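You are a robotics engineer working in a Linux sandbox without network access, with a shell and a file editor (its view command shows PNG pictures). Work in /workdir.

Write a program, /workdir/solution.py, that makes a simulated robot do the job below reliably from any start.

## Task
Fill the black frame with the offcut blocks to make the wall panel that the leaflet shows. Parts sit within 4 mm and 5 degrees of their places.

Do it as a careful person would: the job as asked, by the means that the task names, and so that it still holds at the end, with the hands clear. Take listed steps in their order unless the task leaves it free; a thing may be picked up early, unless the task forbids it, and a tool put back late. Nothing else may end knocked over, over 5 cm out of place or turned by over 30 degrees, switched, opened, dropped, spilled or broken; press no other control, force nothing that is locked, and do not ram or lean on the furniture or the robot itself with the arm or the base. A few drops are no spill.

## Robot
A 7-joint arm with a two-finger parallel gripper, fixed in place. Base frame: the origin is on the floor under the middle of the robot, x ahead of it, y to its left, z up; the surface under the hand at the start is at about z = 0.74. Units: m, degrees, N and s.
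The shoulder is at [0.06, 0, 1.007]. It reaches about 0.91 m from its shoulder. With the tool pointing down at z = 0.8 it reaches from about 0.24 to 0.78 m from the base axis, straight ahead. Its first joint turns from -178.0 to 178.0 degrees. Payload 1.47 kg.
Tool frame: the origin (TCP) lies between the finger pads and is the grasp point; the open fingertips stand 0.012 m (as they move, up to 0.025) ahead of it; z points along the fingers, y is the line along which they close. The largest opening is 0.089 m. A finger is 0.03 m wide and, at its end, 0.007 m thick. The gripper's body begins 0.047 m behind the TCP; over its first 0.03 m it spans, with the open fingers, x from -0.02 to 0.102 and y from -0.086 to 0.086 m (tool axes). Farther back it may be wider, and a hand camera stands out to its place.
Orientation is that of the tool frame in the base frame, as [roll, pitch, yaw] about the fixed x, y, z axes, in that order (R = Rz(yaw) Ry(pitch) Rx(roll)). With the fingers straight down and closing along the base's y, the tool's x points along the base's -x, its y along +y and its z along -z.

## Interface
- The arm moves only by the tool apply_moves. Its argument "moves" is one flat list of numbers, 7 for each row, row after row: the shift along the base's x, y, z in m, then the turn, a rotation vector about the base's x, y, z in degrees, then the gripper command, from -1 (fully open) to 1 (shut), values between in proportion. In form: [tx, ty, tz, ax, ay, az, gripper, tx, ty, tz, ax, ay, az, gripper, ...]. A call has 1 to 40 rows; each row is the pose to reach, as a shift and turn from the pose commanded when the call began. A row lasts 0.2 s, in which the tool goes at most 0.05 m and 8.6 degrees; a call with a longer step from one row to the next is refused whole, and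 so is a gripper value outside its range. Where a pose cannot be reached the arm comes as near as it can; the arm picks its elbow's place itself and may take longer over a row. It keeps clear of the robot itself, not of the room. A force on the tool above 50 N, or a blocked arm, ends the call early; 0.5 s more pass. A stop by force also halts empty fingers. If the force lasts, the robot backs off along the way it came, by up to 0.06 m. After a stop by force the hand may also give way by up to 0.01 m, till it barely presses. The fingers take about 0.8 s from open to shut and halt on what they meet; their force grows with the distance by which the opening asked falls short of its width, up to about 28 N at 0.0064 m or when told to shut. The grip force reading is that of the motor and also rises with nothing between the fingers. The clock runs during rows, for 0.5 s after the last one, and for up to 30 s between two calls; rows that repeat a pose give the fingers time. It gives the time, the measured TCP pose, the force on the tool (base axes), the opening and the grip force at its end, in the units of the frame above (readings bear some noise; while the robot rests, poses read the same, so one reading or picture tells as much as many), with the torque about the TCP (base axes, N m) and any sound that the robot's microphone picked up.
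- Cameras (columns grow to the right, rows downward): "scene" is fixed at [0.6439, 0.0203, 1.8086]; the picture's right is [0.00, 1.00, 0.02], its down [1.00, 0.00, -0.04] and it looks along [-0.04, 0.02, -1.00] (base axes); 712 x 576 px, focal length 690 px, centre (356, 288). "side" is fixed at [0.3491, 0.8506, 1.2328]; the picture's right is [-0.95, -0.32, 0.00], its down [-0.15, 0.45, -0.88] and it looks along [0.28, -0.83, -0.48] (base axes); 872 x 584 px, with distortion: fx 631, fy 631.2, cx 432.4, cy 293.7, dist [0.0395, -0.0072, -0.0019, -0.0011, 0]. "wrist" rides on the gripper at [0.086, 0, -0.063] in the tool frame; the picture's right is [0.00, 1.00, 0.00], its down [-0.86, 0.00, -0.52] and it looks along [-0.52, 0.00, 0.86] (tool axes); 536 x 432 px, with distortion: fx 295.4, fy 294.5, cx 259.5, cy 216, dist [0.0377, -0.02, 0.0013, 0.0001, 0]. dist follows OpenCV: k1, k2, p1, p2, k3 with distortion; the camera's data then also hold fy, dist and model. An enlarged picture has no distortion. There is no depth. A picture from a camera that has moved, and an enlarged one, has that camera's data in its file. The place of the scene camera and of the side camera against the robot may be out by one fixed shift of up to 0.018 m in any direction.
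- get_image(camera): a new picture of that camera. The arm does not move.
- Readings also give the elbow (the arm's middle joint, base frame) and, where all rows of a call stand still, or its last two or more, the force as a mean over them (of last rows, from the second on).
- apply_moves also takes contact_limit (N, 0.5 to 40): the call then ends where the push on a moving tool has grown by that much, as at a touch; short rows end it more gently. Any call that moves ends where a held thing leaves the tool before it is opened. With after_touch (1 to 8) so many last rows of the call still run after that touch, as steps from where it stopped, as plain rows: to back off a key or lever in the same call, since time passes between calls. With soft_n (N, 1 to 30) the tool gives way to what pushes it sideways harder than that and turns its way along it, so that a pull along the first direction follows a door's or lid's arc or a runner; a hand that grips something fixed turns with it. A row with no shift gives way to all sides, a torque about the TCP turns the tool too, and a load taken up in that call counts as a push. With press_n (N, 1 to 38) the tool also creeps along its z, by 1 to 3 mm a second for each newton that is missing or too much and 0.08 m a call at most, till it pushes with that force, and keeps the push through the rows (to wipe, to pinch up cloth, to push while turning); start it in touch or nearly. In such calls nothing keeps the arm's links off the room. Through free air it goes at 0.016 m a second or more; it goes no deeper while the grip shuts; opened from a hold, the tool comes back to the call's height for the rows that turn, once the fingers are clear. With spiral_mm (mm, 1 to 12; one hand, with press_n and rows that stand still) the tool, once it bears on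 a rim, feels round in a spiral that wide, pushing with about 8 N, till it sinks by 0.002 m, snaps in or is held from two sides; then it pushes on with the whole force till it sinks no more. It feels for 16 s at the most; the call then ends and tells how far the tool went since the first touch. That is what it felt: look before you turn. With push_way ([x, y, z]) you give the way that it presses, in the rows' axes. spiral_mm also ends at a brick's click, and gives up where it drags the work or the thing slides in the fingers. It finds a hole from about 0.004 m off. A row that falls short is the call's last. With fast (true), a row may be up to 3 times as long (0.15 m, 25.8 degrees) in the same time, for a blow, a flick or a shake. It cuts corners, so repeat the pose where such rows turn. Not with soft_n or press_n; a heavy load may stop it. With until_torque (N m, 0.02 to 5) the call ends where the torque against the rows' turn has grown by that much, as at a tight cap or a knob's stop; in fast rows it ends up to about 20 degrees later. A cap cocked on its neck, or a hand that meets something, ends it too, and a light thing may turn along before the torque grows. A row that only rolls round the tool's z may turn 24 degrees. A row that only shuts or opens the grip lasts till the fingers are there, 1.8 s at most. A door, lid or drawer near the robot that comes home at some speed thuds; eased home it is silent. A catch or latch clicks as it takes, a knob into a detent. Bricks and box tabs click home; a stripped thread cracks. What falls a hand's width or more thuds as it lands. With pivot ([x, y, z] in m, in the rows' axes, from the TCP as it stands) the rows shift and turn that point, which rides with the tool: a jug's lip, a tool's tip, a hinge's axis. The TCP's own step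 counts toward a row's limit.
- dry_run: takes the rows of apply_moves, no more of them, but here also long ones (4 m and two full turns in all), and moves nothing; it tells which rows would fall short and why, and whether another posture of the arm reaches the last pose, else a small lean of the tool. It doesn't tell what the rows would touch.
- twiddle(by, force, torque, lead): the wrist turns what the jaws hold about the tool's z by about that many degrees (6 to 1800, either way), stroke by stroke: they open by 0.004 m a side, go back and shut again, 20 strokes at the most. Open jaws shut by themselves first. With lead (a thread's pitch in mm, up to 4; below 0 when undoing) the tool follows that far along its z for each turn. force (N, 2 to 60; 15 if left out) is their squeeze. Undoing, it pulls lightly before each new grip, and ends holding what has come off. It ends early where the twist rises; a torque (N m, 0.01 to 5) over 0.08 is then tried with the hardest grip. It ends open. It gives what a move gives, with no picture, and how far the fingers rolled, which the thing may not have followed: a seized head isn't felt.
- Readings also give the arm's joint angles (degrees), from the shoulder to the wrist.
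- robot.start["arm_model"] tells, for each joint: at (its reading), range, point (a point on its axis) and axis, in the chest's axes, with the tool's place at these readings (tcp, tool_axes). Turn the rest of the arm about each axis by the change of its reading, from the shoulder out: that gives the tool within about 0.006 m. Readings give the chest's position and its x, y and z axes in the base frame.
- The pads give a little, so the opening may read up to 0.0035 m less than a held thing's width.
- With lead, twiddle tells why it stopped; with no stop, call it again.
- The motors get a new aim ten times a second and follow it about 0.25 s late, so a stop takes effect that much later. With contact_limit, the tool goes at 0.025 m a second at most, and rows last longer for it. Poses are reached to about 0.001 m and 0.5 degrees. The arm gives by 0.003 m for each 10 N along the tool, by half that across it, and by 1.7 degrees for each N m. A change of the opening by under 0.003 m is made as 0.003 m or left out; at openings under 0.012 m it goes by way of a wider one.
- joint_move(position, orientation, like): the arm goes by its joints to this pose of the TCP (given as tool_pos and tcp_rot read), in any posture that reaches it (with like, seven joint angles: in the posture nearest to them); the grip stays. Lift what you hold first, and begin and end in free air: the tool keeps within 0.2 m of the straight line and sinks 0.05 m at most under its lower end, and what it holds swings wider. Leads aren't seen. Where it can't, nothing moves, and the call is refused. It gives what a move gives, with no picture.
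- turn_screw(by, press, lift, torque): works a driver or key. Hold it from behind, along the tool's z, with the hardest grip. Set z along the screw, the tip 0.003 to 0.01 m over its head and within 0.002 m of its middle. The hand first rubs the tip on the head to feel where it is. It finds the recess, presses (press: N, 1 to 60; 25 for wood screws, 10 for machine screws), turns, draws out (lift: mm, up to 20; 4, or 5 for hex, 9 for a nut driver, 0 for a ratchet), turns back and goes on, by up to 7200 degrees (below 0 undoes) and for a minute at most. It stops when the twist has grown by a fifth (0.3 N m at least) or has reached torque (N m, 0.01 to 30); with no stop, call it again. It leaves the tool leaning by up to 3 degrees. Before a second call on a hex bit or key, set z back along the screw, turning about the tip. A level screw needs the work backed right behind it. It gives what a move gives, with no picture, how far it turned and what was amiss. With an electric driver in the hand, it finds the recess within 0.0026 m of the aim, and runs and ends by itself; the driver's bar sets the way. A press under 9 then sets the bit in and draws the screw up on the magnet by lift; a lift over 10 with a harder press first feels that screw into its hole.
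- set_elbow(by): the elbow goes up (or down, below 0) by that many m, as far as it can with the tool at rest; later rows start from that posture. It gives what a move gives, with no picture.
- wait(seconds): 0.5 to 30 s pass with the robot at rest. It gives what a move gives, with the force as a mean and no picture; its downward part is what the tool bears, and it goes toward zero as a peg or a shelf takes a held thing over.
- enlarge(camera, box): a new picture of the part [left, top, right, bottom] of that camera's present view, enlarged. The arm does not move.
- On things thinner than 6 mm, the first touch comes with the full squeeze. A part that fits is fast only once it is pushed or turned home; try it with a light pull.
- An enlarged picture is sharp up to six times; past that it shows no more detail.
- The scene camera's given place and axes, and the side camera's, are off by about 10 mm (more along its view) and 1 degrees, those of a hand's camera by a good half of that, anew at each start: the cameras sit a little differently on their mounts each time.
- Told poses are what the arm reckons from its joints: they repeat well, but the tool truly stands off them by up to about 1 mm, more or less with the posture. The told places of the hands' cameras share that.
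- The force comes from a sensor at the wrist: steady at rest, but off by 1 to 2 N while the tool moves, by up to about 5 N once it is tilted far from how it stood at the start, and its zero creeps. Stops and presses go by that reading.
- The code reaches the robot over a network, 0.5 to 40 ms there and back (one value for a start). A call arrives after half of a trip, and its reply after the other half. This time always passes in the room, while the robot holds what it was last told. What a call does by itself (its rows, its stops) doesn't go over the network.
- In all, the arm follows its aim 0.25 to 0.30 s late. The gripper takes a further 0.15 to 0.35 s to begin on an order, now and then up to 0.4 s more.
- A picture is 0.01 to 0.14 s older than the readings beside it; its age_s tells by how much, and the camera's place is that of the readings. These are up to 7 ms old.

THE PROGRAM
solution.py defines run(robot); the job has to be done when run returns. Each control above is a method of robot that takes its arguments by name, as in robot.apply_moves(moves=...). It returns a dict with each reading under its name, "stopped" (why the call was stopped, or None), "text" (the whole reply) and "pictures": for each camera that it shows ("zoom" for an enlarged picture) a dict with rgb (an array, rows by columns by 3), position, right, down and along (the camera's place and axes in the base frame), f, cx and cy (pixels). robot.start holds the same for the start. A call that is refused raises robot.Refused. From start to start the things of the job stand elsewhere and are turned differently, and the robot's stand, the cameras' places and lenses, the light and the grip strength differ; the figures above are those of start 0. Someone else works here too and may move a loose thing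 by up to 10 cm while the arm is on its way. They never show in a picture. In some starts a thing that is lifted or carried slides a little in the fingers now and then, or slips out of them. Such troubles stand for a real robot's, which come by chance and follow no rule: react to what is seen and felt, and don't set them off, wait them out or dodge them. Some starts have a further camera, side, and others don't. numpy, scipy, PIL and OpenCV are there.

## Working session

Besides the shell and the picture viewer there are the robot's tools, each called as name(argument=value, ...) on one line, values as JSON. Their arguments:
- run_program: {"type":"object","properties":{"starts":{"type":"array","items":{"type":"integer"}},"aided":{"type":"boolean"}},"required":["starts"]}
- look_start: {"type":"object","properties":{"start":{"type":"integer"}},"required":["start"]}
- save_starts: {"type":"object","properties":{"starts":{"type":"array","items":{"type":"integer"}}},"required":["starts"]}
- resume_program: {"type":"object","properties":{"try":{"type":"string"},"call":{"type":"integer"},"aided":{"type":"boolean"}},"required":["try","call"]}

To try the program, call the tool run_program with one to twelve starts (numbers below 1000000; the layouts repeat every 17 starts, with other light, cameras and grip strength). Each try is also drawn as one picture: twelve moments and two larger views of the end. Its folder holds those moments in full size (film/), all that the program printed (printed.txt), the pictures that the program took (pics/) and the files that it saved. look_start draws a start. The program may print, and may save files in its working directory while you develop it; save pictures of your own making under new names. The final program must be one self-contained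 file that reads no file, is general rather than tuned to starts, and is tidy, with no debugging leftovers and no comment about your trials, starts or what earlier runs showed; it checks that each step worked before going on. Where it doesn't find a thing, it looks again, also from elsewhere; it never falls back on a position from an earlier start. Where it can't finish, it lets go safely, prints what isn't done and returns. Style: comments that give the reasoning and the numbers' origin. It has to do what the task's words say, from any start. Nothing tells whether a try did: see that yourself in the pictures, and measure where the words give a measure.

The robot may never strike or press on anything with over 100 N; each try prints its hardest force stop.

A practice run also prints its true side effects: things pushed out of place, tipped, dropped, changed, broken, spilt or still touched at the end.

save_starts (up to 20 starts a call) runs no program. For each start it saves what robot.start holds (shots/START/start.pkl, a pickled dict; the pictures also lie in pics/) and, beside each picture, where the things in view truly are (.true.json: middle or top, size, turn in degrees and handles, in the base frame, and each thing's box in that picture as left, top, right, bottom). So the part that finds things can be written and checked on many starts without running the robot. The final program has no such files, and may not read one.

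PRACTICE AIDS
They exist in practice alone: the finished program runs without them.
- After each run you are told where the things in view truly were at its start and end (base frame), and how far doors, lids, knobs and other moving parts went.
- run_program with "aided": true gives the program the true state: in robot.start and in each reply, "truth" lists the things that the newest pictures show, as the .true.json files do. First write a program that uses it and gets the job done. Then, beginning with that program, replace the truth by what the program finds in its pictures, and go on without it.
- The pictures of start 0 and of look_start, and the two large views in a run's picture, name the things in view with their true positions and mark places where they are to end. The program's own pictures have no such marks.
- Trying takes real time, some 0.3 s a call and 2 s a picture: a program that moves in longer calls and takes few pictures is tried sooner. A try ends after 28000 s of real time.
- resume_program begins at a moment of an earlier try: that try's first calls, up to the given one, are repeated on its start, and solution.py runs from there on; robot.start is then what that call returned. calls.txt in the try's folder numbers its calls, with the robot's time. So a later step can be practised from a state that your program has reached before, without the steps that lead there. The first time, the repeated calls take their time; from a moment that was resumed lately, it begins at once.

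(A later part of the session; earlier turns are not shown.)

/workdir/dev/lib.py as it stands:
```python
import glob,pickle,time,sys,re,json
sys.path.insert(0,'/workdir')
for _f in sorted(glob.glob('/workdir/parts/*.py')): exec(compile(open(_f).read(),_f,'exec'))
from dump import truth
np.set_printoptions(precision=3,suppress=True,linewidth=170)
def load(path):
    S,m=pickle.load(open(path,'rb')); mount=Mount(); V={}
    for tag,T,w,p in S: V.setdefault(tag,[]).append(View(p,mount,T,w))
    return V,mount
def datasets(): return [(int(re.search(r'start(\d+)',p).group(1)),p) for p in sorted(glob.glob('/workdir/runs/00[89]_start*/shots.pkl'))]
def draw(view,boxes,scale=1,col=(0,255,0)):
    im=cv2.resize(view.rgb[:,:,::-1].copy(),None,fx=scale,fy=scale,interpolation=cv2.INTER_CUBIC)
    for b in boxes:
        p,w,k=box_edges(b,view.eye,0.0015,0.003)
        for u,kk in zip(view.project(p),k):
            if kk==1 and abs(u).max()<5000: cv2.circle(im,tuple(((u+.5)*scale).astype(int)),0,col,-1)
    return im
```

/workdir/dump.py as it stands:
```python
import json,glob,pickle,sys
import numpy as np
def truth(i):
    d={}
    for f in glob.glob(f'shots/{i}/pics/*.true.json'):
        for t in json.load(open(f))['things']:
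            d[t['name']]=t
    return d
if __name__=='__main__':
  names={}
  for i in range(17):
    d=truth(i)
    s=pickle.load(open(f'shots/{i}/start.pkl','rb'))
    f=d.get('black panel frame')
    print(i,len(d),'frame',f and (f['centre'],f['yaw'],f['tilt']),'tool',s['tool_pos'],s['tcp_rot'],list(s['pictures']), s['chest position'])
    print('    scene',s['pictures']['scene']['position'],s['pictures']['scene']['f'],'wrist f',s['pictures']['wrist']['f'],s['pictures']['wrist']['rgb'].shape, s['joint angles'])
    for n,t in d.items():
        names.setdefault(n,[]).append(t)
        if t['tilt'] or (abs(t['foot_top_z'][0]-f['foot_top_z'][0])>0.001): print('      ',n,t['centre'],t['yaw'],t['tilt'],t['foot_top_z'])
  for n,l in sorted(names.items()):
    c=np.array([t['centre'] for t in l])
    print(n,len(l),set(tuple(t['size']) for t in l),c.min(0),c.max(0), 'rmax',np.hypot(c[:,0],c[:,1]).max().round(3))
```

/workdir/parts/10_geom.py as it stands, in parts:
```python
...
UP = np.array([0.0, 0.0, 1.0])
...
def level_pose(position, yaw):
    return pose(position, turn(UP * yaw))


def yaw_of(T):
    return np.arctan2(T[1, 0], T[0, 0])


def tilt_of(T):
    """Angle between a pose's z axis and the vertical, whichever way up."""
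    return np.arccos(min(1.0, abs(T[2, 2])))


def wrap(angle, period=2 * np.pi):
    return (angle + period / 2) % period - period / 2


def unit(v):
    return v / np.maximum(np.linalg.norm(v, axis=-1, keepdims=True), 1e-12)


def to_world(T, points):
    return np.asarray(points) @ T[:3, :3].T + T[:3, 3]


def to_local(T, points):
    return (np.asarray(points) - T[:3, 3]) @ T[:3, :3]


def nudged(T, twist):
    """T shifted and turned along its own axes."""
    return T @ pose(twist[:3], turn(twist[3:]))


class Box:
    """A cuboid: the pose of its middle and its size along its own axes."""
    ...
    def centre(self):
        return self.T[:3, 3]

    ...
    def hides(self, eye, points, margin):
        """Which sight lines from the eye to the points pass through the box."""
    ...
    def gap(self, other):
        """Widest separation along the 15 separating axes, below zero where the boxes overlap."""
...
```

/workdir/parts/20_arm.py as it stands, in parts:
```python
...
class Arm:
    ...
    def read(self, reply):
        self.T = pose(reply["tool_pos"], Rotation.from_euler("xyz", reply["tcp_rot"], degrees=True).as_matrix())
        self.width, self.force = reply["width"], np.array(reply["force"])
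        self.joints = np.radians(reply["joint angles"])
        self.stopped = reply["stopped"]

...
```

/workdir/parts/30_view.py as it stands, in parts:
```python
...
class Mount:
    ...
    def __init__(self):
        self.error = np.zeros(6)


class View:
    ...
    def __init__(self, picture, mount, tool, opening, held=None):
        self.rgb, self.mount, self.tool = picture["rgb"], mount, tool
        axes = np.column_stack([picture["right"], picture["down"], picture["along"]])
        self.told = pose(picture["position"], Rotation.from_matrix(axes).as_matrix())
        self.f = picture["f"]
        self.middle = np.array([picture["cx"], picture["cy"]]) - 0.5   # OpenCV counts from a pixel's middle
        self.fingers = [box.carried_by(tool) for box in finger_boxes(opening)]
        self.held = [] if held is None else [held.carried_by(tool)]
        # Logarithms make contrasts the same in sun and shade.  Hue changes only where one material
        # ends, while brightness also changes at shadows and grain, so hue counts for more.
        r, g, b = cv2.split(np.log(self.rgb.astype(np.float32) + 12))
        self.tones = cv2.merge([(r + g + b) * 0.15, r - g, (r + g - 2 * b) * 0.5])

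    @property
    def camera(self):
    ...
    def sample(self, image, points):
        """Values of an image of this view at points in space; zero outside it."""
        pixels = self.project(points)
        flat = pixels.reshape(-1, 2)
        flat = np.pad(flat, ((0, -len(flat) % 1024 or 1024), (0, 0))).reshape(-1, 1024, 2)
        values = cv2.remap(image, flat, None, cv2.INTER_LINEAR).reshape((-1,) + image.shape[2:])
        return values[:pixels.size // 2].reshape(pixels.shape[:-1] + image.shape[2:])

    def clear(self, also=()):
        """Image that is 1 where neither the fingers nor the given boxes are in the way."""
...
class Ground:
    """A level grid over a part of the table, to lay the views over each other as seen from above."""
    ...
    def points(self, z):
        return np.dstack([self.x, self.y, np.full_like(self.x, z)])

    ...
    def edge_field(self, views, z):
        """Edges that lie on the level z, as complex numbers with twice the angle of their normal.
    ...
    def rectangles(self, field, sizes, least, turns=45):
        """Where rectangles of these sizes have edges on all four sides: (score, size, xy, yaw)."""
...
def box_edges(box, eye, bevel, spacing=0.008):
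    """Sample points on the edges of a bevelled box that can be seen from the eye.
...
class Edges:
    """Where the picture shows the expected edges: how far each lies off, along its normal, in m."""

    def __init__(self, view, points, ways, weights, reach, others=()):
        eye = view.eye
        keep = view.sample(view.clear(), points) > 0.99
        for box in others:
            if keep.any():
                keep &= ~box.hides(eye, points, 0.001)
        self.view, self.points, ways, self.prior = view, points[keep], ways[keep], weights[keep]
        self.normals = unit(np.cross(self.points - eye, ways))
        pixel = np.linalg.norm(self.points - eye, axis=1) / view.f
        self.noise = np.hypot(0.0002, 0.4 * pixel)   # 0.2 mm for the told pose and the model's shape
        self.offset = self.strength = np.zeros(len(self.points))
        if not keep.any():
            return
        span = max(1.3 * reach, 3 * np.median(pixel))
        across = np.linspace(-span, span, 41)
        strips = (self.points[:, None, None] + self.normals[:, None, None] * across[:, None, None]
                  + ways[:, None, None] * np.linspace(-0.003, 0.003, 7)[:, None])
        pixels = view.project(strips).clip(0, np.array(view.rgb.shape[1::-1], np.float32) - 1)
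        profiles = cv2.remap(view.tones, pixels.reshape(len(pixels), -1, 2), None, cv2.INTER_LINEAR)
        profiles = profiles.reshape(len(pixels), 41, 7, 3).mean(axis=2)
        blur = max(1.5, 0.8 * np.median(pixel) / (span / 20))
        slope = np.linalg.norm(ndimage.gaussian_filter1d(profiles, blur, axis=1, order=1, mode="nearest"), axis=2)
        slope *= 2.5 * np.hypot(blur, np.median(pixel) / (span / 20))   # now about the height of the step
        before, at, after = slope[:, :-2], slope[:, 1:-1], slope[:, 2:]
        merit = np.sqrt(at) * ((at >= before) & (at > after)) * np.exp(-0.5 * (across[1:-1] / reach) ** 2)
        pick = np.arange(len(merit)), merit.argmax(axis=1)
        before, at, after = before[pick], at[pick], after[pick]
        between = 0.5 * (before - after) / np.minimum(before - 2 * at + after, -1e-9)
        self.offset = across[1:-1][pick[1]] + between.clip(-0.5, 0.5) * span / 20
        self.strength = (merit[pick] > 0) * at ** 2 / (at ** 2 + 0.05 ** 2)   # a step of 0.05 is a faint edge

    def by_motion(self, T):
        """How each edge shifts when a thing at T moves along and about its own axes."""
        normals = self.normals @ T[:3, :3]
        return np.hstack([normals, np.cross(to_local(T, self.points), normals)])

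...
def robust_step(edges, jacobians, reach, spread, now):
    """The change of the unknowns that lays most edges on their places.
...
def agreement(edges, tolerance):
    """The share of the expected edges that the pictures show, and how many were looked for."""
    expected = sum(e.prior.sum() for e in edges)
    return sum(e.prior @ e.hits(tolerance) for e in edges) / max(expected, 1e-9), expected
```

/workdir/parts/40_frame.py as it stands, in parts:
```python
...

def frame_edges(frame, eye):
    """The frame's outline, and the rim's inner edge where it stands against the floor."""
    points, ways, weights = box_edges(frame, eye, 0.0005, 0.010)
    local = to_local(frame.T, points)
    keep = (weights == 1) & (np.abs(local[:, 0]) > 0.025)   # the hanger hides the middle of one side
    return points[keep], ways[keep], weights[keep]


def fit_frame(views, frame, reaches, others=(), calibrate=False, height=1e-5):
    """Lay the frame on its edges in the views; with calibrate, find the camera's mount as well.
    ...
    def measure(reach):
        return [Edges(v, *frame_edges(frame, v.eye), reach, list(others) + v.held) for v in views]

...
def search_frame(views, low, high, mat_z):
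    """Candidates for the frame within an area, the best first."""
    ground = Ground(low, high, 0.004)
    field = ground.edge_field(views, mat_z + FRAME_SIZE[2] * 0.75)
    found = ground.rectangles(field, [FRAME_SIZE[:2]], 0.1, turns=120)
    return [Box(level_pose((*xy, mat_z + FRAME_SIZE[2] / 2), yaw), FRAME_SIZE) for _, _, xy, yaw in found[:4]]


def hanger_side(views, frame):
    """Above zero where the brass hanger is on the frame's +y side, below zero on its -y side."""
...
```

View /workdir/start0/pics/000_scene.png

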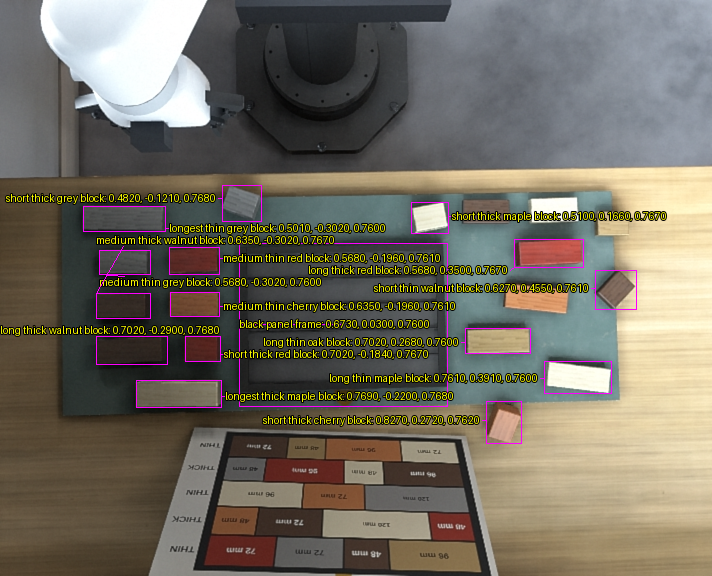

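```bash
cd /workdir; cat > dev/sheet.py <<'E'
exec(open('dev/lib.py').read())
n=int(sys.argv[1]); tags=sys.argv[2].split(',')
p=dict(datasets())[n]; V,m=load(p)
ims=[v.rgb[:,:,::-1] for t in tags for v in V[t]]
while len(ims)%4: ims.append(ims[0]*0)
im=np.vstack([np.hstack(ims[i:i+4]) for i in range(0,len(ims),4)])
cv2.imwrite('pics/sheet.png',cv2.resize(im,None,fx=.75,fy=.75,interpolation=cv2.INTER_AREA))
E
python3 dev/sheet.py 3 over,survey,leaflet; python3 dump.py | head -70
```

```text
0 16 frame ([0.673, 0.03, 0.76], -90.0, 0) tool [0.4341, -0.159, 1.0439] [-180.0, -0.2, 179.9] ['scene', 'wrist', 'side'] [-0.0002, -0.0, 1.0071]
    scene [0.6439 0.0203 1.8086] 689.5 wrist f 295.4 (432, 536, 3) [-42.2, -14.6, 16.9, 118.8, 4.3, 75.4, 153.2]
       short thick cherry block [0.827, 0.272, 0.762] -18.0 17 [0.74, 0.784]
1 16 frame ([0.573, -0.02, 0.76], -90.0, 0) tool [0.4613, 0.2686, 1.0126] [-180.0, 0.0, -179.9] ['scene', 'wrist', 'side'] [0.0001, -0.0, 1.007]
    scene [0.5827 0.1311 2.182 ] 791.3 wrist f 295.4 (432, 536, 3) [29.2, 1.1, 4.6, 108.1, -0.1, 70.9, -146.2]
       short thick cherry block [0.728, 0.257, 0.756] -112.0 0 [0.74, 0.772]
2 16 frame ([0.523, -0.02, 0.76], -90.0, 0) tool [0.4589, -0.0612, 1.037] [-180.0, 0.0, -179.9] ['scene', 'wrist', 'side'] [-0.0001, -0.0001, 1.0071]
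    scene [ 0.4862 -0.0692  1.8426] 627.6 wrist f 295.4 (432, 536, 3) [-94.5, -46.6, 61.2, 117.5, 39.6, 89.6, 136.4]
       short thick cherry block [0.696, 0.254, 0.756] 15.0 0 [0.74, 0.772]
3 16 frame ([0.623, -0.02, 0.76], -90.0, 0) tool [0.451, 0.2103, 1.0576] [180.0, 0.0, -180.0] ['scene', 'wrist', 'side'] [-0.0, -0.0, 1.007]
    scene [ 0.3488 -0.2365  1.8057] 558.0 wrist f 295.4 (432, 536, 3) [36.2, -7.0, -7.5, 109.7, -0.9, 77.3, -151.0]
       short thick cherry block [0.809, 0.258, 0.756] 140.0 0 [0.74, 0.772]
       longest thin grey block [0.409, -0.337, 0.755] 90.0 28 [0.739, 0.771]
4 16 frame ([0.473, -0.02, 0.76], -90.0, 0) tool [0.3778, -0.2675, 1.0799] [180.0, 0.0, -179.9] ['scene', 'wrist', 'side'] [-0.0001, 0.0001, 1.0069]
    scene [0.1803 0.2072 1.7657] 577.2 wrist f 295.4 (432, 536, 3) [-36.6, -12.3, -3.1, 111.4, -0.7, 80.9, 140.4]
       short thick red block [0.638, -0.273, 0.755] -140.0 0 [0.74, 0.77]
       short thick maple block [0.261, 0.106, 0.765] -43.0 22 [0.739, 0.79]
5 16 frame ([0.494, -0.011, 0.76], -88.0, 0) tool [0.4103, 0.1318, 1.0741] [-179.9, -0.1, 180.0] ['scene', 'wrist', 'side'] [0.0001, 0.0, 1.0069]
    scene [ 0.6694 -0.077   2.1598] 791.3 wrist f 295.4 (432, 536, 3) [69.8, -27.4, -38.3, 118.9, -16.7, 83.6, -143.4]
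       short thick red block [0.677, -0.268, 0.755] 179.0 0 [0.74, 0.77]
       short thick cherry block [0.691, 0.242, 0.756] -40.0 0 [0.74, 0.772]
6 16 frame ([0.567, -0.041, 0.76], -169.0, 0) tool [0.4133, -0.3378, 1.0294] [-179.9, 0.0, -180.0] ['scene', 'wrist', 'side'] [0.0, 0.0, 1.0072]
    scene [0.3072 0.0136 1.7727] 706.4 wrist f 295.4 (432, 536, 3) [-58.9, 2.0, 15.5, 104.4, -0.6, 73.7, 136.8]
       short thick cherry block [0.803, 0.294, 0.756] 67.0 0 [0.74, 0.772]
7 16 frame ([0.573, 0.03, 0.76], -90.0, 0) tool [0.318, 0.2948, 1.0066] [180.0, 0.1, -179.9] ['scene', 'wrist', 'side'] [-0.0001, 0.0001, 1.0071]
    scene [0.6026 0.168  1.817 ] 535.2 wrist f 295.4 (432, 536, 3) [47.7, -16.4, 1.0, 127.2, 0.3, 69.1, -131.5]
       short thick red block [0.749, -0.273, 0.755] 54.0 0 [0.74, 0.77]
       short thick cherry block [0.744, 0.338, 0.756] 130.0 0 [0.74, 0.772]
8 16 frame ([0.623, 0.03, 0.76], -90.0, 0) tool [0.4828, 0.0874, 1.0165] [180.0, 0.0, 180.0] ['scene', 'wrist', 'side'] [-0.0, 0.0001, 1.0071]
    scene [0.3414 0.0032 1.8379] 712.2 wrist f 295.4 (432, 536, 3) [94.9, -33.0, -67.8, 116.6, -31.0, 79.0, -142.6]
9 16 frame ([0.623, 0.08, 0.76], -90.0, 0) tool [0.3902, 0.0276, 1.0897] [-179.9, 0.0, -179.9] ['scene', 'wrist', 'side'] [0.0001, 0.0002, 1.007]
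    scene [0.3203 0.0033 1.8201] 643.1 wrist f 295.4 (432, 536, 3) [74.6, -47.6, -43.6, 121.0, -30.8, 96.4, -141.9]
       short thick cherry block [0.799, 0.338, 0.756] 44.0 0 [0.74, 0.772]
10 16 frame ([0.573, 0.08, 0.76], -90.0, 0) tool [0.4926, -0.0454, 1.0056] [180.0, 0.0, -180.0] ['scene', 'wrist', 'side'] [-0.0, 0.0001, 1.007]
    scene [ 0.1884 -0.0439  2.0935] 763.2 wrist f 295.4 (432, 536, 3) [87.9, -48.8, -69.4, 115.7, -44.9, 87.3, -149.7]
       short thick red block [0.749, -0.178, 0.755] 6.0 0 [0.74, 0.77]
       short thick cherry block [0.769, 0.38, 0.756] 137.0 0 [0.74, 0.772]
       longest thin grey block [0.365, -0.168, 0.759] 75.0 20 [0.739, 0.778]
       short thick grey block [0.359, 0.106, 0.765] -154.0 21 [0.739, 0.79]
11 16 frame ([0.448, -0.007, 0.76], 171.0, 0) tool [0.4548, -0.0866, 1.0092] [180.0, 0.0, -179.9] ['scene', 'wrist', 'side'] [-0.0, 0.0001, 1.007]
    scene [ 0.5675 -0.0854  1.8395] 646.2 wrist f 295.4 (432, 536, 3) [-98.0, -47.6, 63.5, 121.3, 41.4, 86.1, 132.0]
       short thick cherry block [0.667, 0.286, 0.756] -127.0 0 [0.74, 0.772]
12 16 frame ([0.523, -0.02, 0.76], -90.0, 0) tool [0.4148, 0.0904, 1.0718] [180.0, 0.0, -180.0] ['scene', 'wrist', 'side'] [-0.0001, -0.0002, 1.0072]
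    scene [ 0.651  -0.0185  1.7833] 681.3 wrist f 295.4 (432, 536, 3) [86.6, -42.4, -49.9, 119.2, -31.0, 91.0, -135.3]
       short thick red block [0.678, -0.279, 0.755] -110.0 0 [0.74, 0.77]
       short thick cherry block [0.696, 0.249, 0.756] 121.0 0 [0.74, 0.772]
13 16 frame ([0.573, 0.03, 0.76], -90.0, 0) tool [0.3848, -0.2574, 1.0717] [-180.0, 0.0, -179.9] ['scene', 'wrist', 'side'] [-0.0002, -0.0, 1.007]
    scene [0.1813 0.2097 1.7374] 650.9 wrist f 295.4 (432, 536, 3) [-35.6, -12.6, -2.5, 113.0, -0.5, 79.5, 142.0]
       short thick cherry block [0.739, 0.308, 0.756] -70.0 0 [0.74, 0.772]
       short thick grey block [0.357, 0.098, 0.764] 47.0 19 [0.739, 0.789]
14 16 frame ([0.523, -0.02, 0.76], -90.0, 0) tool [0.4697, 0.2541, 1.0225] [180.0, 0.0, -179.9] ['scene', 'wrist', 'side'] [-0.0001, 0.0001, 1.007]
    scene [ 0.1911 -0.2167  1.7442] 558.0 wrist f 295.4 (432, 536, 3) [28.3, 0.7, 3.6, 106.9, -0.1, 72.3, -148.2]
       short thick red block [0.68, -0.324, 0.755] 97.0 0 [0.74, 0.77]
       short thick cherry block [0.71, 0.262, 0.756] -116.0 0 [0.74, 0.772]
15 16 frame ([0.573, -0.02, 0.76], -90.0, 0) tool [0.4398, 0.0003, 1.0244] [-179.9, 0.1, -179.9] ['scene', 'wrist', 'side'] [-0.0001, -0.0001, 1.0072]
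    scene [ 0.245  -0.1119  1.7839] 660.1 wrist f 295.4 (432, 536, 3) [79.7, -47.8, -57.4, 123.8, -38.8, 87.6, -144.8]
       short thick cherry block [0.758, 0.275, 0.756] 154.0 0 [0.74, 0.772]
16 16 frame ([0.522, -0.076, 0.76], -90.0, 0) tool [0.4431, -0.1346, 1.0463] [-180.0, -0.1, -179.9] ['scene', 'wrist', 'side'] [-0.0002, -0.0, 1.0069]
    scene [ 0.4945 -0.1512  1.7958] 672.0 wrist f 295.4 (432, 536, 3) [-103.0, -42.6, 60.8, 116.1, 36.2, 88.4, 128.6]
black panel frame 17 {(0.314, 0.247, 0.016)} [ 0.448 -0.076  0.76 ] [0.673 0.08  0.76 ] rmax 0.674
long thick red block 17 {(0.096, 0.036, 0.03)} [0.368 0.238 0.767] [0.568 0.491 0.767] rmax 0.741
long thick walnut block 17 {(0.096, 0.036, 0.032)} [ 0.489 -0.396  0.768] [ 0.711 -0.24   0.768] rmax 0.767
long thin maple block 17 {(0.096, 0.036, 0.016)} [0.467 0.244 0.76 ] [0.761 0.488 0.76 ] rmax 0.856
long thin oak block 17 {(0.096, 0.036, 0.016)} [0.502 0.162 0.76 ] [0.702 0.318 0.76 ] rmax 0.751
longest thick maple block 17 {(0.12, 0.036, 0.032)} [ 0.569 -0.376  0.768] [ 0.769 -0.17   0.768] rmax 0.826
longest thin grey block 17 {(0.12, 0.036, 0.016)} [ 0.301 -0.408  0.755] [ 0.501 -0.168  0.76 ] rmax 0.585
medium thick walnut block 17 {(0.072, 0.036, 0.03)} [ 0.425 -0.408  0.767] [ 0.635 -0.252  0.767] rmax 0.739
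medium thin cherry block 17 {(0.072, 0.036, 0.018)} [ 0.435 -0.302  0.761] [ 0.635 -0.146  0.761] rmax 0.665
medium thin grey block 17 {(0.072, 0.036, 0.016)} [ 0.368 -0.408  0.76 ] [ 0.568 -0.252  0.76 ] rmax 0.643
medium thin red block 17 {(0.072, 0.036, 0.018)} [ 0.368 -0.381  0.761] [ 0.633 -0.146  0.761] rmax 0.739
```

View /workdir/pics/sheet.png

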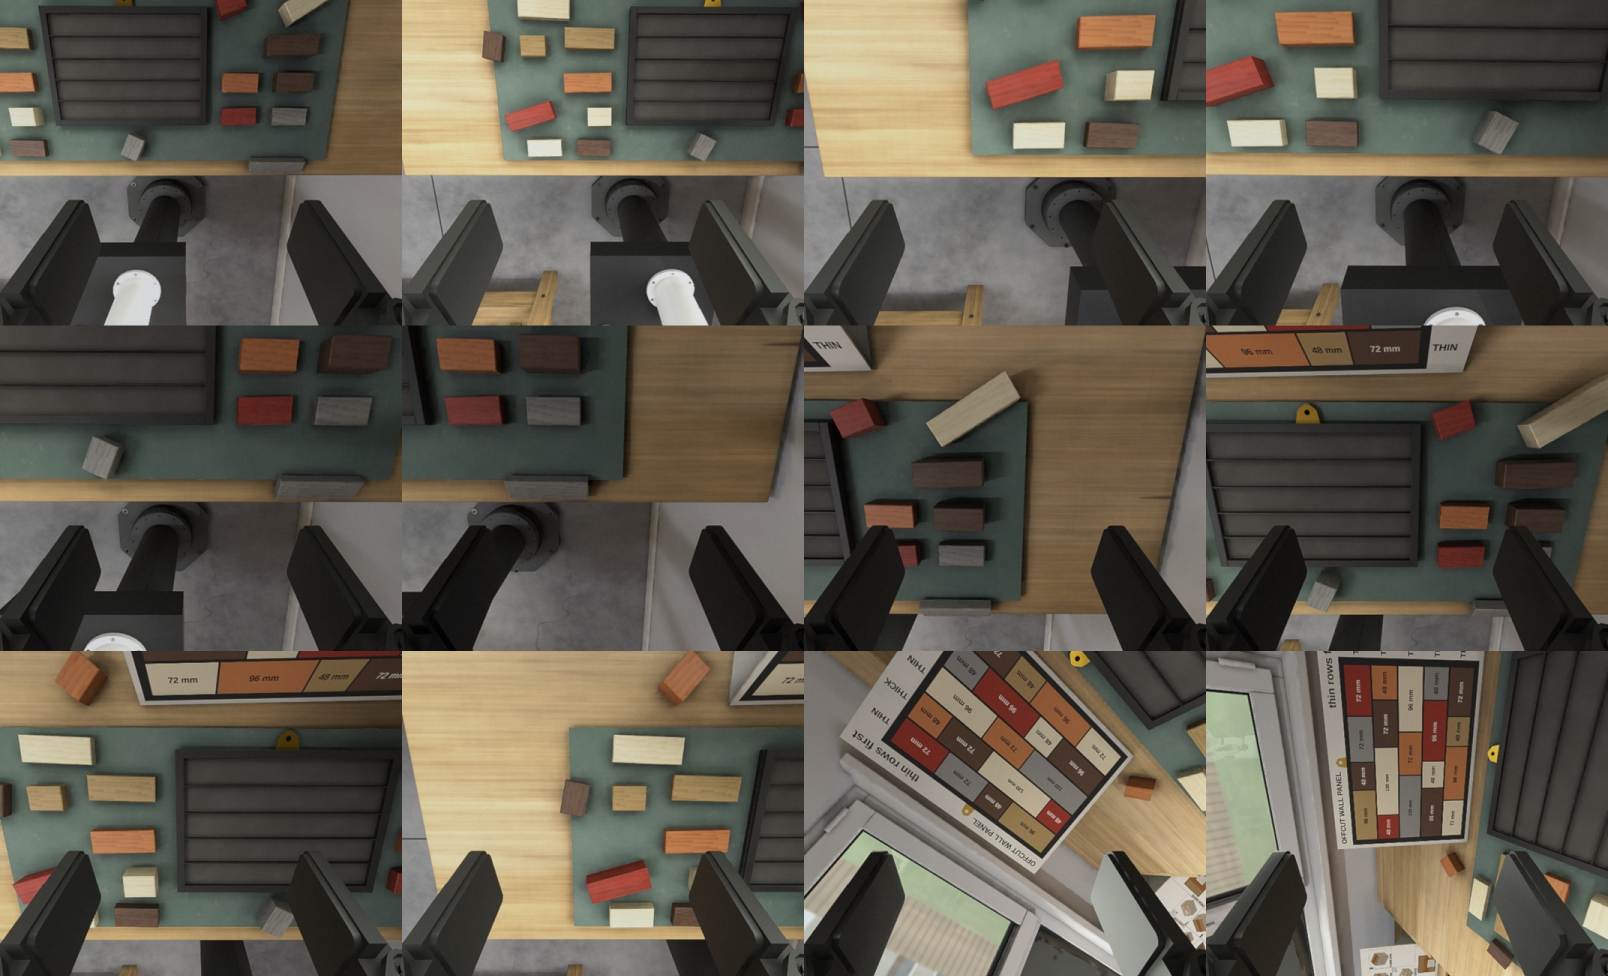

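```bash
cd /workdir; python3 - <<'E'
import re
s=open('parts/30_view.py').read()
s=s.replace('''    def __init__(self, view, points, ways, weights, reach, others=()):
        eye = view.eye
        keep = view.sample(view.clear(), points) > 0.99
        for box in others:
            if keep.any():
                keep &= ~box.hides(eye, points, 0.001)
        self.view, self.points, ways, self.prior = view, points[keep], ways[keep], weights[keep]
        self.normals = unit(np.cross(self.points - eye, ways))
''','''    def __init__(self, view, box, samples, reach, others=(), outward=None):
        """With outward, an edge counts only as far as the tones change that way on leaving the box."""
        eye, (points, ways, weights) = view.eye, samples
        keep = view.sample(view.free, points) > 0.99
        for other in others:
            if keep.any():
                keep &= ~other.hides(eye, points, 0.001)
        self.view, self.points, ways, self.prior = view, points[keep], ways[keep], weights[keep]
        normals = unit(np.cross(self.points - eye, ways))
        self.normals = normals * np.sign(np.sum(normals * (self.points - box.centre), axis=1))[:, None]
''')
s=s.replace('''        slope = np.linalg.norm(ndimage.gaussian_filter1d(profiles, blur, axis=1, order=1, mode="nearest"), axis=2)
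''','''        slope = ndimage.gaussian_filter1d(profiles, blur, axis=1, order=1, mode="nearest")
        slope = np.linalg.norm(slope, axis=2) if outward is None else np.maximum(slope @ outward, 0)
''')
s=s.replace('''        self.tones = cv2.merge([(r + g + b) * 0.15, r - g, (r + g - 2 * b) * 0.5])
''','''        self.tones = cv2.merge([(r + g + b) * 0.15, r - g, (r + g - 2 * b) * 0.5])
        self.free = self.clear()
''')
open('parts/30_view.py','w').write(s)
s=open('parts/40_frame.py').read()
s=s.replace("Edges(v, *frame_edges(frame, v.eye), reach, list(others) + v.held)","Edges(v, frame, frame_edges(frame, v.eye), reach, list(others) + v.held, TO_GREEN)")
s=s.replace('''def frame_edges(frame, eye):
    """The frame's outline, and the rim's inner edge where it stands against the floor."""''','''TO_GREEN = np.array([0.1, -1.0, -0.2])   # how the tones change from the black frame to the green mat


def frame_edges(frame, eye):
    """The frame's outline.  Its rim and ribs are black on black and hardly show."""''')
open('parts/40_frame.py','w').write(s)
E
cat > dev/t3.py <<'E'
exec(open('dev/lib.py').read())
out={}
for n,p in datasets():
    V,mount=load(p); t=time.time()
    c=search_frame(V['over']+V['survey'],(.2,-.5),(.95,.55),.752); t1=time.time()-t
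    views=V['frame']+V['survey']+V['over']
    f,a,d=fit_frame(views,c[0],[.012,.008,.005,.003,.002,.0015,.001,.001],calibrate=True,height=0.004)
    h=hanger_side(views,f)
    if h<0: f=Box(nudged(f.T,[0,0,0,0,0,np.pi]),f.size)
    tr=truth(n)['black panel frame']
    print(n,'%.1fs %.1fs'%(t1,time.time()-t),len(c),'err',(to_world(f.T,[0,.0125,0])-tr['centre'])*1000,round(np.degrees(yaw_of(f.T)),2),tr['yaw'],'agree %.2f'%a,'h %.2f'%h,mount.error[:3]*1000,np.degrees(mount.error[3:]))
    out[n]=(f.T,mount.error)
pickle.dump(out,open('dev/cal.pkl','wb'))
E
python3 dev/t3.py
```

```text
0 0.3s 0.6s 4 err [-1.167  1.011 -0.717] -90.01 -90.0 agree 0.61 h -1.44 [ -3.091   3.715 -10.211] [ 0.233 -0.655  0.098]
10 0.2s 0.5s 4 err [-0.282  0.652 -0.991] -90.08 -90.0 agree 0.66 h -1.32 [-3.071 -3.779 -8.465] [0.398 0.368 0.256]
11 0.2s 0.5s 4 err [-0.059  0.179 -0.623] 171.21 171.0 agree 0.52 h 1.38 [-2.662 -8.306 -8.262] [-0.054 -0.153 -0.342]
13 0.2s 0.5s 4 err [ 0.931  0.316 -2.24 ] -89.89 -90.0 agree 0.69 h -1.44 [ 2.948 -3.887 10.048] [-0.11 -0.   -0.31]
3 0.3s 0.5s 4 err [-0.263  2.055 -0.868] -89.94 -90.0 agree 0.67 h -1.43 [-1.516  9.85   7.14 ] [-0.232  0.558 -0.128]
4 0.2s 0.5s 4 err [ 0.003 -0.076 -1.351] -89.95 -90.0 agree 0.74 h -1.47 [-2.272  0.205  3.068] [ 0.631 -0.015  0.163]
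6 0.2s 0.5s 4 err [-0.353  0.005  0.093] -168.97 -169.0 agree 0.45 h -1.55 [ -4.078  -3.091 -18.736] [ 0.225  0.16  -0.347]
7 0.2s 0.5s 4 err [ 1.518  0.876 -2.263] -89.94 -90.0 agree 0.68 h -0.92 [1.834 1.251 1.573] [-0.234 -0.016  0.463]
9 0.2s 0.5s 4 err [-1.351 -0.097 -1.92 ] -90.03 -90.0 agree 0.58 h -1.44 [2.521 0.246 6.996] [ 0.345 -0.25  -0.065]
```

```bash
cd /workdir; cat > parts/45_blocks.py <<'E'


# ------------------------------------------------------------------ the blocks

# How far a fit may move a block along and about its own axes, and change its thickness.
LOOSE = (0.01, 0.01, 0.006, 0.25, 0.12, 0.15, 0.0007)
FLAT = (0.01, 0.01, 1e-5, 1e-5, 1e-5, 0.15, 0.001)     # it lies on a known level
COARSE, FINE = (0.005, 0.004, 0.003, 0.002, 0.0015, 0.001), (0.002, 0.0015, 0.001, 0.001)


def lying(xy, yaw, level, length, thickness):
    return Box(level_pose((*xy, level + thickness / 2), yaw), (length, WIDTH, thickness))


def block_edges(views, block, reach, others):
    return [Edges(v, block, box_edges(block, v.eye, BEVEL), reach, list(others) + v.held) for v in views]


def fit_block(views, block, reaches, spread, others=()):
    """Lay a block on its edges in the views.  Its underside stays put when its thickness changes."""
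    nominal = THIN if is_thin(block) else THICK
    total = np.r_[np.zeros(6), block.size[2] - nominal]
    for reach in reaches:
        edges = block_edges(views, block, reach, others)
        jacobians = [e.by_motion(block.T) for e in edges]
        jacobians = [np.c_[J, J[:, 2] * (to_local(block.T, e.points)[:, 2] > 0)] for J, e in zip(jacobians, edges)]
        step = robust_step(edges, jacobians, reach, spread, total)[0]
        total += step
        block = Box(nudged(block.T, step[:6] + (0, 0, step[6] / 2, 0, 0, 0)), block.size + UP * step[6])
    return block


def is_thin(block):
    return block.size[2] < (THIN + THICK) / 2


def showing(views, box):
    """The views that have the middle of a box in sight."""
    return [v for v in views if v.sample(v.free, box.centre[None])[0] > 0.99]


def search_blocks(views, low, high, levels, known=()):
    ground = Ground(low, high, 0.002)
    tops = [(length - BEVEL, WIDTH - BEVEL) for length in LENGTHS]
    out = []
    for z in levels:
        out += [(score, z, size[0] + BEVEL, xy, yaw) for score, size, xy, yaw in ground.rectangles(ground.edge_field(views, z), tops, 0.12)]
    return sorted(out, key=lambda item: -item[0])
E
cat > dev/t5.py <<'E'
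exec(open('dev/lib.py').read())
cal=pickle.load(open('dev/cal.pkl','rb'))
def tboxes(n):
    o={}
    for k,t in truth(n).items():
        if 'frame' not in k: o[k]=(np.array(t['centre']),t['size'],np.radians(t['yaw']),t['tilt'])
    return o
if __name__=='__main__':
  for n,p in datasets():
    V,mount=load(p); t=time.time(); mount.error=cal[n][1]; c=cal[n][0][:3,3]
    C=search_blocks(V['survey'],c[:2]-(.27,.58),c[:2]+(.27,.58),[.757,.769,.783])
    line=[]
    for k,(cc,s,yaw,tilt) in tboxes(n).items():
        m=[(i,q) for i,q in enumerate(C) if np.hypot(*(q[3]-cc[:2]))<.012 and abs(q[2]-s[0])<.001 and abs(wrap(q[4]-yaw,np.pi))<.2]
        line.append('%d:%.2f%s'%(m[0][0],m[0][1][0],'t' if tilt else '') if m else 'MISS '+k)
    print(n,'%.1fs'%(time.time()-t),len(C),' '.join(line))
E
python3 dev/t5.py
```

```text
0 2.6s 973 6:0.83 16:0.74 10:0.80 1:0.87 7:0.83 13:0.79 11:0.80 51:0.49t 14:0.77 0:0.88 8:0.81 12:0.79 9:0.81 2:0.86 15:0.74
10 2.4s 882 5:0.83 15:0.76 8:0.81 2:0.86 13:0.78 10:0.80 7:0.82 14:0.76 81:0.44t 1:0.89 6:0.82 12:0.78 16:0.70 4:0.85 171:0.31t
11 2.6s 1004 8:0.83 3:0.88 12:0.79 2:0.89 7:0.83 15:0.74 6:0.83 30:0.49 9:0.82 0:0.89 10:0.79 11:0.79 14:0.76 4:0.86 16:0.73
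13 2.6s 910 7:0.81 4:0.85 10:0.76 6:0.81 9:0.78 13:0.70 14:0.70 8:0.80 17:0.66 0:0.90 5:0.83 11:0.76 12:0.72 2:0.87 173:0.30t
3 2.5s 1014 6:0.84 21:0.61 12:0.79 1:0.89 10:0.81 15:0.71 14:0.76 26:0.60 51:0.51t 0:0.89 9:0.82 11:0.80 5:0.85 4:0.86 13:0.77
4 2.4s 1096 5:0.83 22:0.61 10:0.80 4:0.85 14:0.78 9:0.80 13:0.78 7:0.82 12:0.79 0:0.89 6:0.83 11:0.79 238:0.24t 2:0.88 15:0.75
6 2.3s 920 5:0.83 17:0.66 8:0.82 1:0.87 2:0.85 13:0.73 6:0.82 660:0.14 7:0.82 4:0.83 11:0.78 10:0.78 14:0.69 0:0.88 15:0.69
7 2.3s 1015 7:0.79 5:0.83 12:0.77 3:0.85 9:0.79 6:0.82 10:0.78 17:0.67 15:0.73 0:0.87 13:0.77 11:0.77 16:0.69 1:0.87 14:0.73
9 2.8s 1016 4:0.81 20:0.64 8:0.79 2:0.85 10:0.78 6:0.80 15:0.70 9:0.78 17:0.66 0:0.88 14:0.70 16:0.67 13:0.73 11:0.76 12:0.75
```

```bash
cd /workdir; python3 - <<'E'
s=open('parts/45_blocks.py').read()
s=s[:s.index('def search_blocks')]+'''def rated(views, block, others):
    """How well the views bear a block out, from 0 to 1."""
    share, expected = agreement(block_edges(views, block, 0.0015, others), 0.0005)
    return share * min(1.0, expected / 15)


def best_fit(views, guesses, others):
    """The guess that fits best once it is laid on the edges, and its rating."""
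    fits = [fit_block(views, guess, COARSE, LOOSE, others) for guess in guesses]
    return max(((rated(views, fit, others), fit) for fit in fits), key=lambda item: item[0])


def search_blocks(views, low, high, tops, known, log=None):
    """All blocks within an area, but for the known things."""
    ground = Ground(low, high, 0.002)
    sizes = [(length - BEVEL, WIDTH - BEVEL) for length in LENGTHS]
    spots = [(score, top, size[0] + BEVEL, xy, yaw) for top in tops
             for score, size, xy, yaw in ground.rectangles(ground.edge_field(views, top), sizes, 0.15)]
    found, tried = [], []
    for score, top, length, xy, yaw in sorted(spots, key=lambda spot: -spot[0]):
        guesses = [lying(xy, yaw, top - thickness, length, thickness) for thickness in (THIN, THICK) if top - thickness > TABLE - 0.005]
        others = list(known) + found
        if any(guesses[0].gap(other) < -0.006 for other in others):
            continue
        near = [other for other in others if guesses[0].gap(other) < 0.06]
        seen = showing(views, guesses[0])
        if not seen: continue
        rating, block = best_fit(seen, guesses, near)
        log.append((score, rating, block))
        if rating > 0.5:
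            found.append(block)
    return found
'''
open('parts/45_blocks.py','w').write(s)
E
cat > dev/t6.py <<'E'
exec(open('dev/t5.py').read().split("if __name__")[0])
for n,p in datasets():
    V,mount=load(p); t=time.time(); mount.error=cal[n][1]; c=cal[n][0][:3,3]; frame=Box(cal[n][0],FRAME_SIZE); log=[]
    B=search_blocks(V['survey'],c[:2]-(.27,.58),c[:2]+(.27,.58),[.757,.769,.783],[frame],log)
    line=[]; tb=tboxes(n)
    for sc,r,b in log:
        m=[k for k,(cc,s,yaw,tilt) in tb.items() if np.linalg.norm(b.centre-cc)<.004 and abs(b.size[0]-s[0])<.001 and abs(b.size[2]-s[2])<.005 and abs(np.degrees(tilt_of(b.T))-tilt)<5]
        if m or r>.4: line.append('%.2f/%.2f%s'%(sc,r,('t' if tb[m[0]][3] else '') if m else '?'))
        for k in m: tb[k]=(np.zeros(3),)+tb[k][1:]
    print(n,'%.1fs'%(time.time()-t),len(B),len(log),' '.join(line),[k for k in tb if tb[k][0].any()])
E
python3 dev/t6.py
```

```text
0 17.1s 37 250 0.88/0.70 0.87/0.80 0.86/0.84 0.85/0.81? 0.85/0.80? 0.84/0.71? 0.83/0.82 0.83/0.78 0.81/0.82 0.81/0.75 0.80/0.80 0.80/0.77 0.79/0.79 0.79/0.80? 0.77/0.81 0.74/0.74 0.74/0.83 0.64/0.48? 0.63/0.60? 0.57/0.48? 0.53/0.72? 0.51/0.67? 0.49/0.57? 0.48/0.57? 0.48/0.49? 0.47/0.45? 0.47/0.45? 0.46/0.64? 0.44/0.49? 0.44/0.44? 0.44/0.72? 0.43/0.52? 0.43/0.46? 0.43/0.71? 0.42/0.47? 0.41/0.68? 0.40/0.45? 0.39/0.59? 0.39/0.45? 0.37/0.55? 0.36/0.43? 0.35/0.54? 0.35/0.51? 0.34/0.61? 0.31/0.52? 0.28/0.45? 0.28/0.40? 0.27/0.50? 0.26/0.52? 0.24/0.45? 0.24/0.74? 0.22/0.47? 0.22/0.41? 0.20/0.41? 0.20/0.42? 0.20/0.43? 0.18/0.44? 0.17/0.41? 0.17/0.47? 0.17/0.41? 0.17/0.41? 0.17/0.56? 0.16/0.42? 0.16/0.41? 0.16/0.42? 0.16/0.42? 0.16/0.40? ['longest thick maple block', 'short thick cherry block']
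10 15.6s 33 215 0.90/0.75? 0.89/0.71 0.86/0.76 0.86/0.70? 0.85/0.75 0.83/0.81 0.82/0.76 0.82/0.81 0.81/0.77 0.81/0.71? 0.80/0.75? 0.78/0.71? 0.78/0.82 0.78/0.79 0.76/0.80 0.76/0.83 0.70/0.73 0.64/0.46? 0.51/0.41? 0.51/0.66? 0.49/0.58? 0.48/0.69? 0.48/0.57? 0.48/0.71? 0.47/0.63? 0.46/0.47? 0.45/0.51? 0.44/0.75t 0.43/0.72? 0.42/0.53? 0.41/0.57? 0.40/0.62? 0.35/0.44? 0.34/0.43? 0.31/0.50? 0.29/0.43? 0.28/0.52? 0.26/0.45? 0.26/0.41? 0.25/0.43? 0.21/0.40? 0.20/0.43? 0.18/0.80? 0.17/0.40? 0.17/0.48? 0.17/0.46? 0.16/0.59? 0.16/0.48? 0.15/0.40? 0.15/0.41? ['longest thick maple block', 'short thick grey block']
11 17.2s 40 225 0.89/0.76 0.89/0.84? 0.89/0.85 0.88/0.84 0.86/0.85 0.84/0.86? 0.83/0.79 0.83/0.80 0.83/0.85 0.82/0.80 0.79/0.83 0.79/0.79 0.79/0.75 0.78/0.82? 0.76/0.80 0.74/0.78 0.73/0.72 0.64/0.44? 0.51/0.45? 0.50/0.74? 0.49/0.82 0.45/0.78? 0.45/0.61? 0.45/0.53? 0.43/0.49? 0.42/0.50? 0.39/0.55? 0.38/0.41? 0.38/0.43? 0.38/0.62? 0.37/0.64? 0.36/0.42? 0.36/0.44? 0.36/0.44? 0.34/0.50? 0.33/0.57? 0.33/0.46? 0.30/0.53? 0.30/0.59? 0.28/0.65? 0.28/0.42? 0.28/0.42? 0.27/0.44? 0.25/0.57? 0.25/0.70? 0.24/0.60? 0.24/0.61? 0.23/0.70? 0.22/0.47? 0.21/0.58? 0.20/0.44? 0.20/0.47? 0.20/0.53? 0.20/0.44? 0.19/0.41? 0.18/0.41? 0.17/0.43? 0.16/0.51? 0.16/0.66? 0.16/0.44? 0.16/0.54? 0.16/0.42? 0.15/0.42? []
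13 15.7s 33 162 0.90/0.64? 0.88/0.80? 0.87/0.81 0.85/0.71? 0.85/0.83 0.83/0.75? 0.81/0.73? 0.81/0.78 0.80/0.77 0.78/0.72 0.76/0.75 0.76/0.73 0.72/0.77 0.70/0.62 0.70/0.77 0.69/0.72? 0.66/0.73 0.63/0.80? 0.48/0.58? 0.48/0.69? 0.47/0.57? 0.46/0.45? 0.45/0.76? 0.42/0.47? 0.42/0.71? 0.40/0.57? 0.38/0.64? 0.35/0.47? 0.35/0.62? 0.34/0.40? 0.34/0.40? 0.33/0.56? 0.32/0.48? 0.31/0.45? 0.30/0.54t 0.30/0.43? 0.29/0.46? 0.27/0.40? 0.26/0.49? 0.24/0.58? 0.24/0.47? 0.23/0.52? 0.20/0.46? 0.20/0.41? 0.19/0.44? 0.19/0.53? 0.18/0.67? 0.18/0.59? 0.17/0.43? 0.17/0.43? 0.16/0.43? 0.16/0.41? 0.16/0.45? ['medium thin red block', 'medium thin cherry block', 'long thin maple block']
3 15.4s 36 229 0.89/0.67 0.89/0.78 0.87/0.84? 0.87/0.76? 0.86/0.84 0.85/0.78 0.84/0.81 0.83/0.82? 0.83/0.79? 0.82/0.82 0.81/0.78 0.80/0.80 0.79/0.76 0.77/0.75 0.76/0.78 0.71/0.71 0.61/0.67? 0.60/0.80 0.59/0.76? 0.57/0.52? 0.55/0.43? 0.54/0.46? 0.52/0.71? 0.51/0.60? 0.49/0.60? 0.48/0.48? 0.48/0.78? 0.47/0.72? 0.45/0.49? 0.45/0.74? 0.42/0.63? 0.41/0.61? 0.40/0.54? 0.40/0.41? 0.37/0.62? 0.36/0.44? 0.35/0.51? 0.33/0.47? 0.31/0.46? 0.31/0.49? 0.29/0.53? 0.29/0.56? 0.25/0.46? 0.25/0.52? 0.24/0.40? 0.23/0.44? 0.22/0.45? 0.22/0.62? 0.21/0.49? 0.21/0.43? 0.20/0.45? 0.20/0.47? 0.20/0.43? 0.18/0.42? 0.18/0.52? 0.17/0.40? 0.17/0.45? 0.16/0.43? 0.16/0.47? 0.15/0.45? ['short thin walnut block', 'longest thin grey block']
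4 17.2s 47 216 0.89/0.66 0.88/0.86? 0.88/0.80 0.88/0.76? 0.85/0.76 0.83/0.79 0.83/0.79 0.82/0.64 0.82/0.76? 0.80/0.80? 0.80/0.80 0.79/0.79 0.79/0.80 0.78/0.79 0.78/0.80 0.75/0.72 0.74/0.75? 0.61/0.86 0.56/0.55? 0.51/0.63? 0.50/0.43? 0.49/0.64? 0.48/0.50? 0.48/0.58? 0.47/0.59? 0.47/0.66? 0.47/0.48? 0.45/0.57? 0.45/0.44? 0.43/0.55? 0.42/0.64? 0.42/0.64? 0.42/0.52? 0.40/0.55? 0.40/0.48? 0.39/0.53? 0.37/0.45? 0.36/0.46? 0.36/0.56? 0.32/0.40? 0.31/0.63? 0.31/0.51? 0.30/0.55? 0.30/0.59? 0.27/0.46? 0.27/0.51? 0.26/0.48? 0.26/0.40? 0.26/0.58? 0.25/0.47? 0.24/0.41? 0.24/0.41? 0.24/0.43? 0.24/0.42? 0.24/0.73t 0.24/0.41? 0.23/0.42? 0.23/0.48? 0.22/0.43? 0.22/0.46? 0.22/0.49? 0.21/0.57? 0.21/0.55? 0.20/0.44? 0.20/0.57? 0.19/0.45? 0.19/0.41? 0.19/0.45? 0.19/0.50? 0.18/0.43? 0.18/0.41? 0.18/0.42? 0.17/0.59? 0.17/0.53? 0.16/0.44? 0.16/0.46? 0.16/0.51? 0.16/0.47? 0.15/0.54? 0.15/0.42? 0.15/0.51? ['longest thick maple block']
6 16.0s 21 261 0.88/0.80? 0.87/0.80? 0.85/0.79? 0.85/0.70? 0.83/0.67? 0.83/0.79? 0.82/0.80 0.82/0.76? 0.82/0.60 0.80/0.80? 0.78/0.79 0.78/0.77 0.75/0.71? 0.73/0.71? 0.69/0.71 0.69/0.66 0.68/0.84? 0.62/0.85? 0.45/0.41? 0.44/0.46? 0.28/0.53? 0.27/0.46? 0.24/0.47? 0.23/0.41? 0.22/0.48? 0.22/0.42? 0.21/0.45? 0.20/0.44? 0.20/0.40? 0.19/0.49? 0.19/0.40? 0.18/0.45? 0.17/0.42? 0.17/0.44? 0.17/0.43? 0.17/0.42? 0.16/0.62? 0.16/0.42? 0.16/0.57? 0.15/0.50? ['long thin oak block', 'short thin walnut block', 'medium thin red block', 'short thick red block', 'longest thick maple block', 'short thick cherry block', 'longest thin grey block', 'medium thin cherry block', 'long thick red block']
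7 15.5s 35 164 0.87/0.75 0.87/0.78 0.85/0.71? 0.85/0.82? 0.84/0.81? 0.83/0.86 0.82/0.74? 0.79/0.81 0.79/0.80? 0.79/0.84 0.78/0.82 0.77/0.82 0.77/0.81 0.77/0.79? 0.73/0.65 0.73/0.83 0.69/0.70 0.67/0.75 0.51/0.54? 0.51/0.43? 0.50/0.62? 0.48/0.64? 0.48/0.63? 0.46/0.69? 0.46/0.40? 0.45/0.70? 0.44/0.53? 0.44/0.44? 0.43/0.51? 0.41/0.41? 0.40/0.63? 0.40/0.81? 0.40/0.49? 0.40/0.50? 0.39/0.61? 0.38/0.52? 0.36/0.40? 0.35/0.44? 0.34/0.40? 0.33/0.46? 0.32/0.41? 0.32/0.46? 0.29/0.41? 0.27/0.46? 0.23/0.58? 0.22/0.41? 0.20/0.41? 0.20/0.47? 0.20/0.49? 0.19/0.53? 0.19/0.40? 0.19/0.68? 0.19/0.40? 0.18/0.49? 0.18/0.45? 0.18/0.50? 0.17/0.49? 0.17/0.44? 0.16/0.42? 0.16/0.50? 0.16/0.41? 0.15/0.42? 0.15/0.48? 0.15/0.43? 0.15/0.42? ['medium thin red block', 'longest thick maple block', 'long thin maple block']
9 17.1s 36 181 0.88/0.60 0.86/0.79? 0.85/0.73? 0.81/0.62? 0.81/0.79? 0.81/0.63? 0.80/0.72? 0.80/0.78? 0.79/0.73 0.78/0.75 0.78/0.65 0.76/0.82 0.75/0.65 0.73/0.67 0.70/0.79 0.70/0.79 0.67/0.76 0.66/0.63 0.64/0.73 0.63/0.55? 0.56/0.44? 0.51/0.46? 0.49/0.61? 0.48/0.51? 0.47/0.70? 0.45/0.56? 0.44/0.70? 0.42/0.45? 0.41/0.66? 0.41/0.51? 0.40/0.45? 0.39/0.55? 0.37/0.51? 0.37/0.43? 0.35/0.45? 0.34/0.42? 0.34/0.63? 0.34/0.43? 0.34/0.47? 0.30/0.44? 0.29/0.48? 0.29/0.50? 0.29/0.42? 0.28/0.44? 0.26/0.50? 0.26/0.41? 0.24/0.48? 0.23/0.58? 0.23/0.67? 0.22/0.61? 0.20/0.44? 0.19/0.43? 0.18/0.48? 0.18/0.52? 0.17/0.40? 0.16/0.40? 0.16/0.43? 0.16/0.47? 0.16/0.47? 0.16/0.46? 0.16/0.49? 0.16/0.54? 0.15/0.55? ['long thin oak block', 'medium thin red block', 'longest thick maple block']
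```

```bash
cd /workdir; cat > dev/t7.py <<'E'
exec(open('dev/t5.py').read().split("if __name__")[0])
n=int(sys.argv[1]); p=dict(datasets())[n]
V,mount=load(p); t=time.time(); mount.error=cal[n][1]; c=cal[n][0][:3,3]; frame=Box(cal[n][0],FRAME_SIZE); log=[]
B=search_blocks(V['survey'],c[:2]-(.27,.58),c[:2]+(.27,.58),[.757,.769,.783],[frame],log)
for k,(cc,s,yaw,tilt) in tboxes(n).items():
    b=min(B,key=lambda b:np.linalg.norm(b.centre-cc))
    print('%-28s'%k,((b.centre-cc)*1000).round(1),(b.size*1000).round(1),s[2],round(np.degrees(tilt_of(b.T))),tilt,len(showing(V['survey'],b)))
ims=[draw(v,B) for v in V['survey']]
cv2.imwrite('pics/sheet.png',np.vstack([np.hstack([ims[0],ims[1],ims[2]]),np.hstack([ims[7],ims[6],ims[5]])]))
E
python3 dev/t7.py 13
```

```text
long thin oak block          [1.  0.7 0.3] [96. 36. 17.] 0.016 2 0 2
short thin walnut block      [ 0.8  0.4 -0.8] [48.  36.  17.1] 0.018 0 0 4
medium thin grey block       [ 1.   0.4 -1.9] [72.  36.  16.9] 0.016 1 0 3
medium thin red block        [ 1.4  0.5 -1.6] [72.  36.  17.1] 0.018 9 0 3
short thick red block        [ 1.2  0.3 -0.8] [48.  36.  31.1] 0.03 4 0 2
longest thick maple block    [ 0.6  1.  -0.6] [120.   36.   31.1] 0.032 3 0 2
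medium thick walnut block    [ 1.4  0.1 -1.5] [72. 36. 31.] 0.03 1 0 4
short thick cherry block     [ 1.   0.7 -0.4] [48.  36.  31.2] 0.032 0 0 2
longest thin grey block      [ 1.2  0.1 -1.7] [120.   36.   17.1] 0.016 1 0 3
medium thin cherry block     [ 1.8 -0.4 -5.2] [72.  36.  30.8] 0.018 4 0 4
long thin maple block        [ 0.7  0.3 -5.2] [96. 36. 31.] 0.016 3 0 2
long thick walnut block      [ 1.6  0.3 -1.4] [96.  36.  31.2] 0.032 2 0 2
short thick maple block      [ 1.5  0.6 -1.4] [48.  36.  31.2] 0.03 0 0 3
long thick red block         [ 0.7  0.3 -1.7] [96.  36.  31.1] 0.03 3 0 3
short thick grey block       [ 0.8  0.5 -2.3] [48.  36.  31.3] 0.032 15 19 3
```

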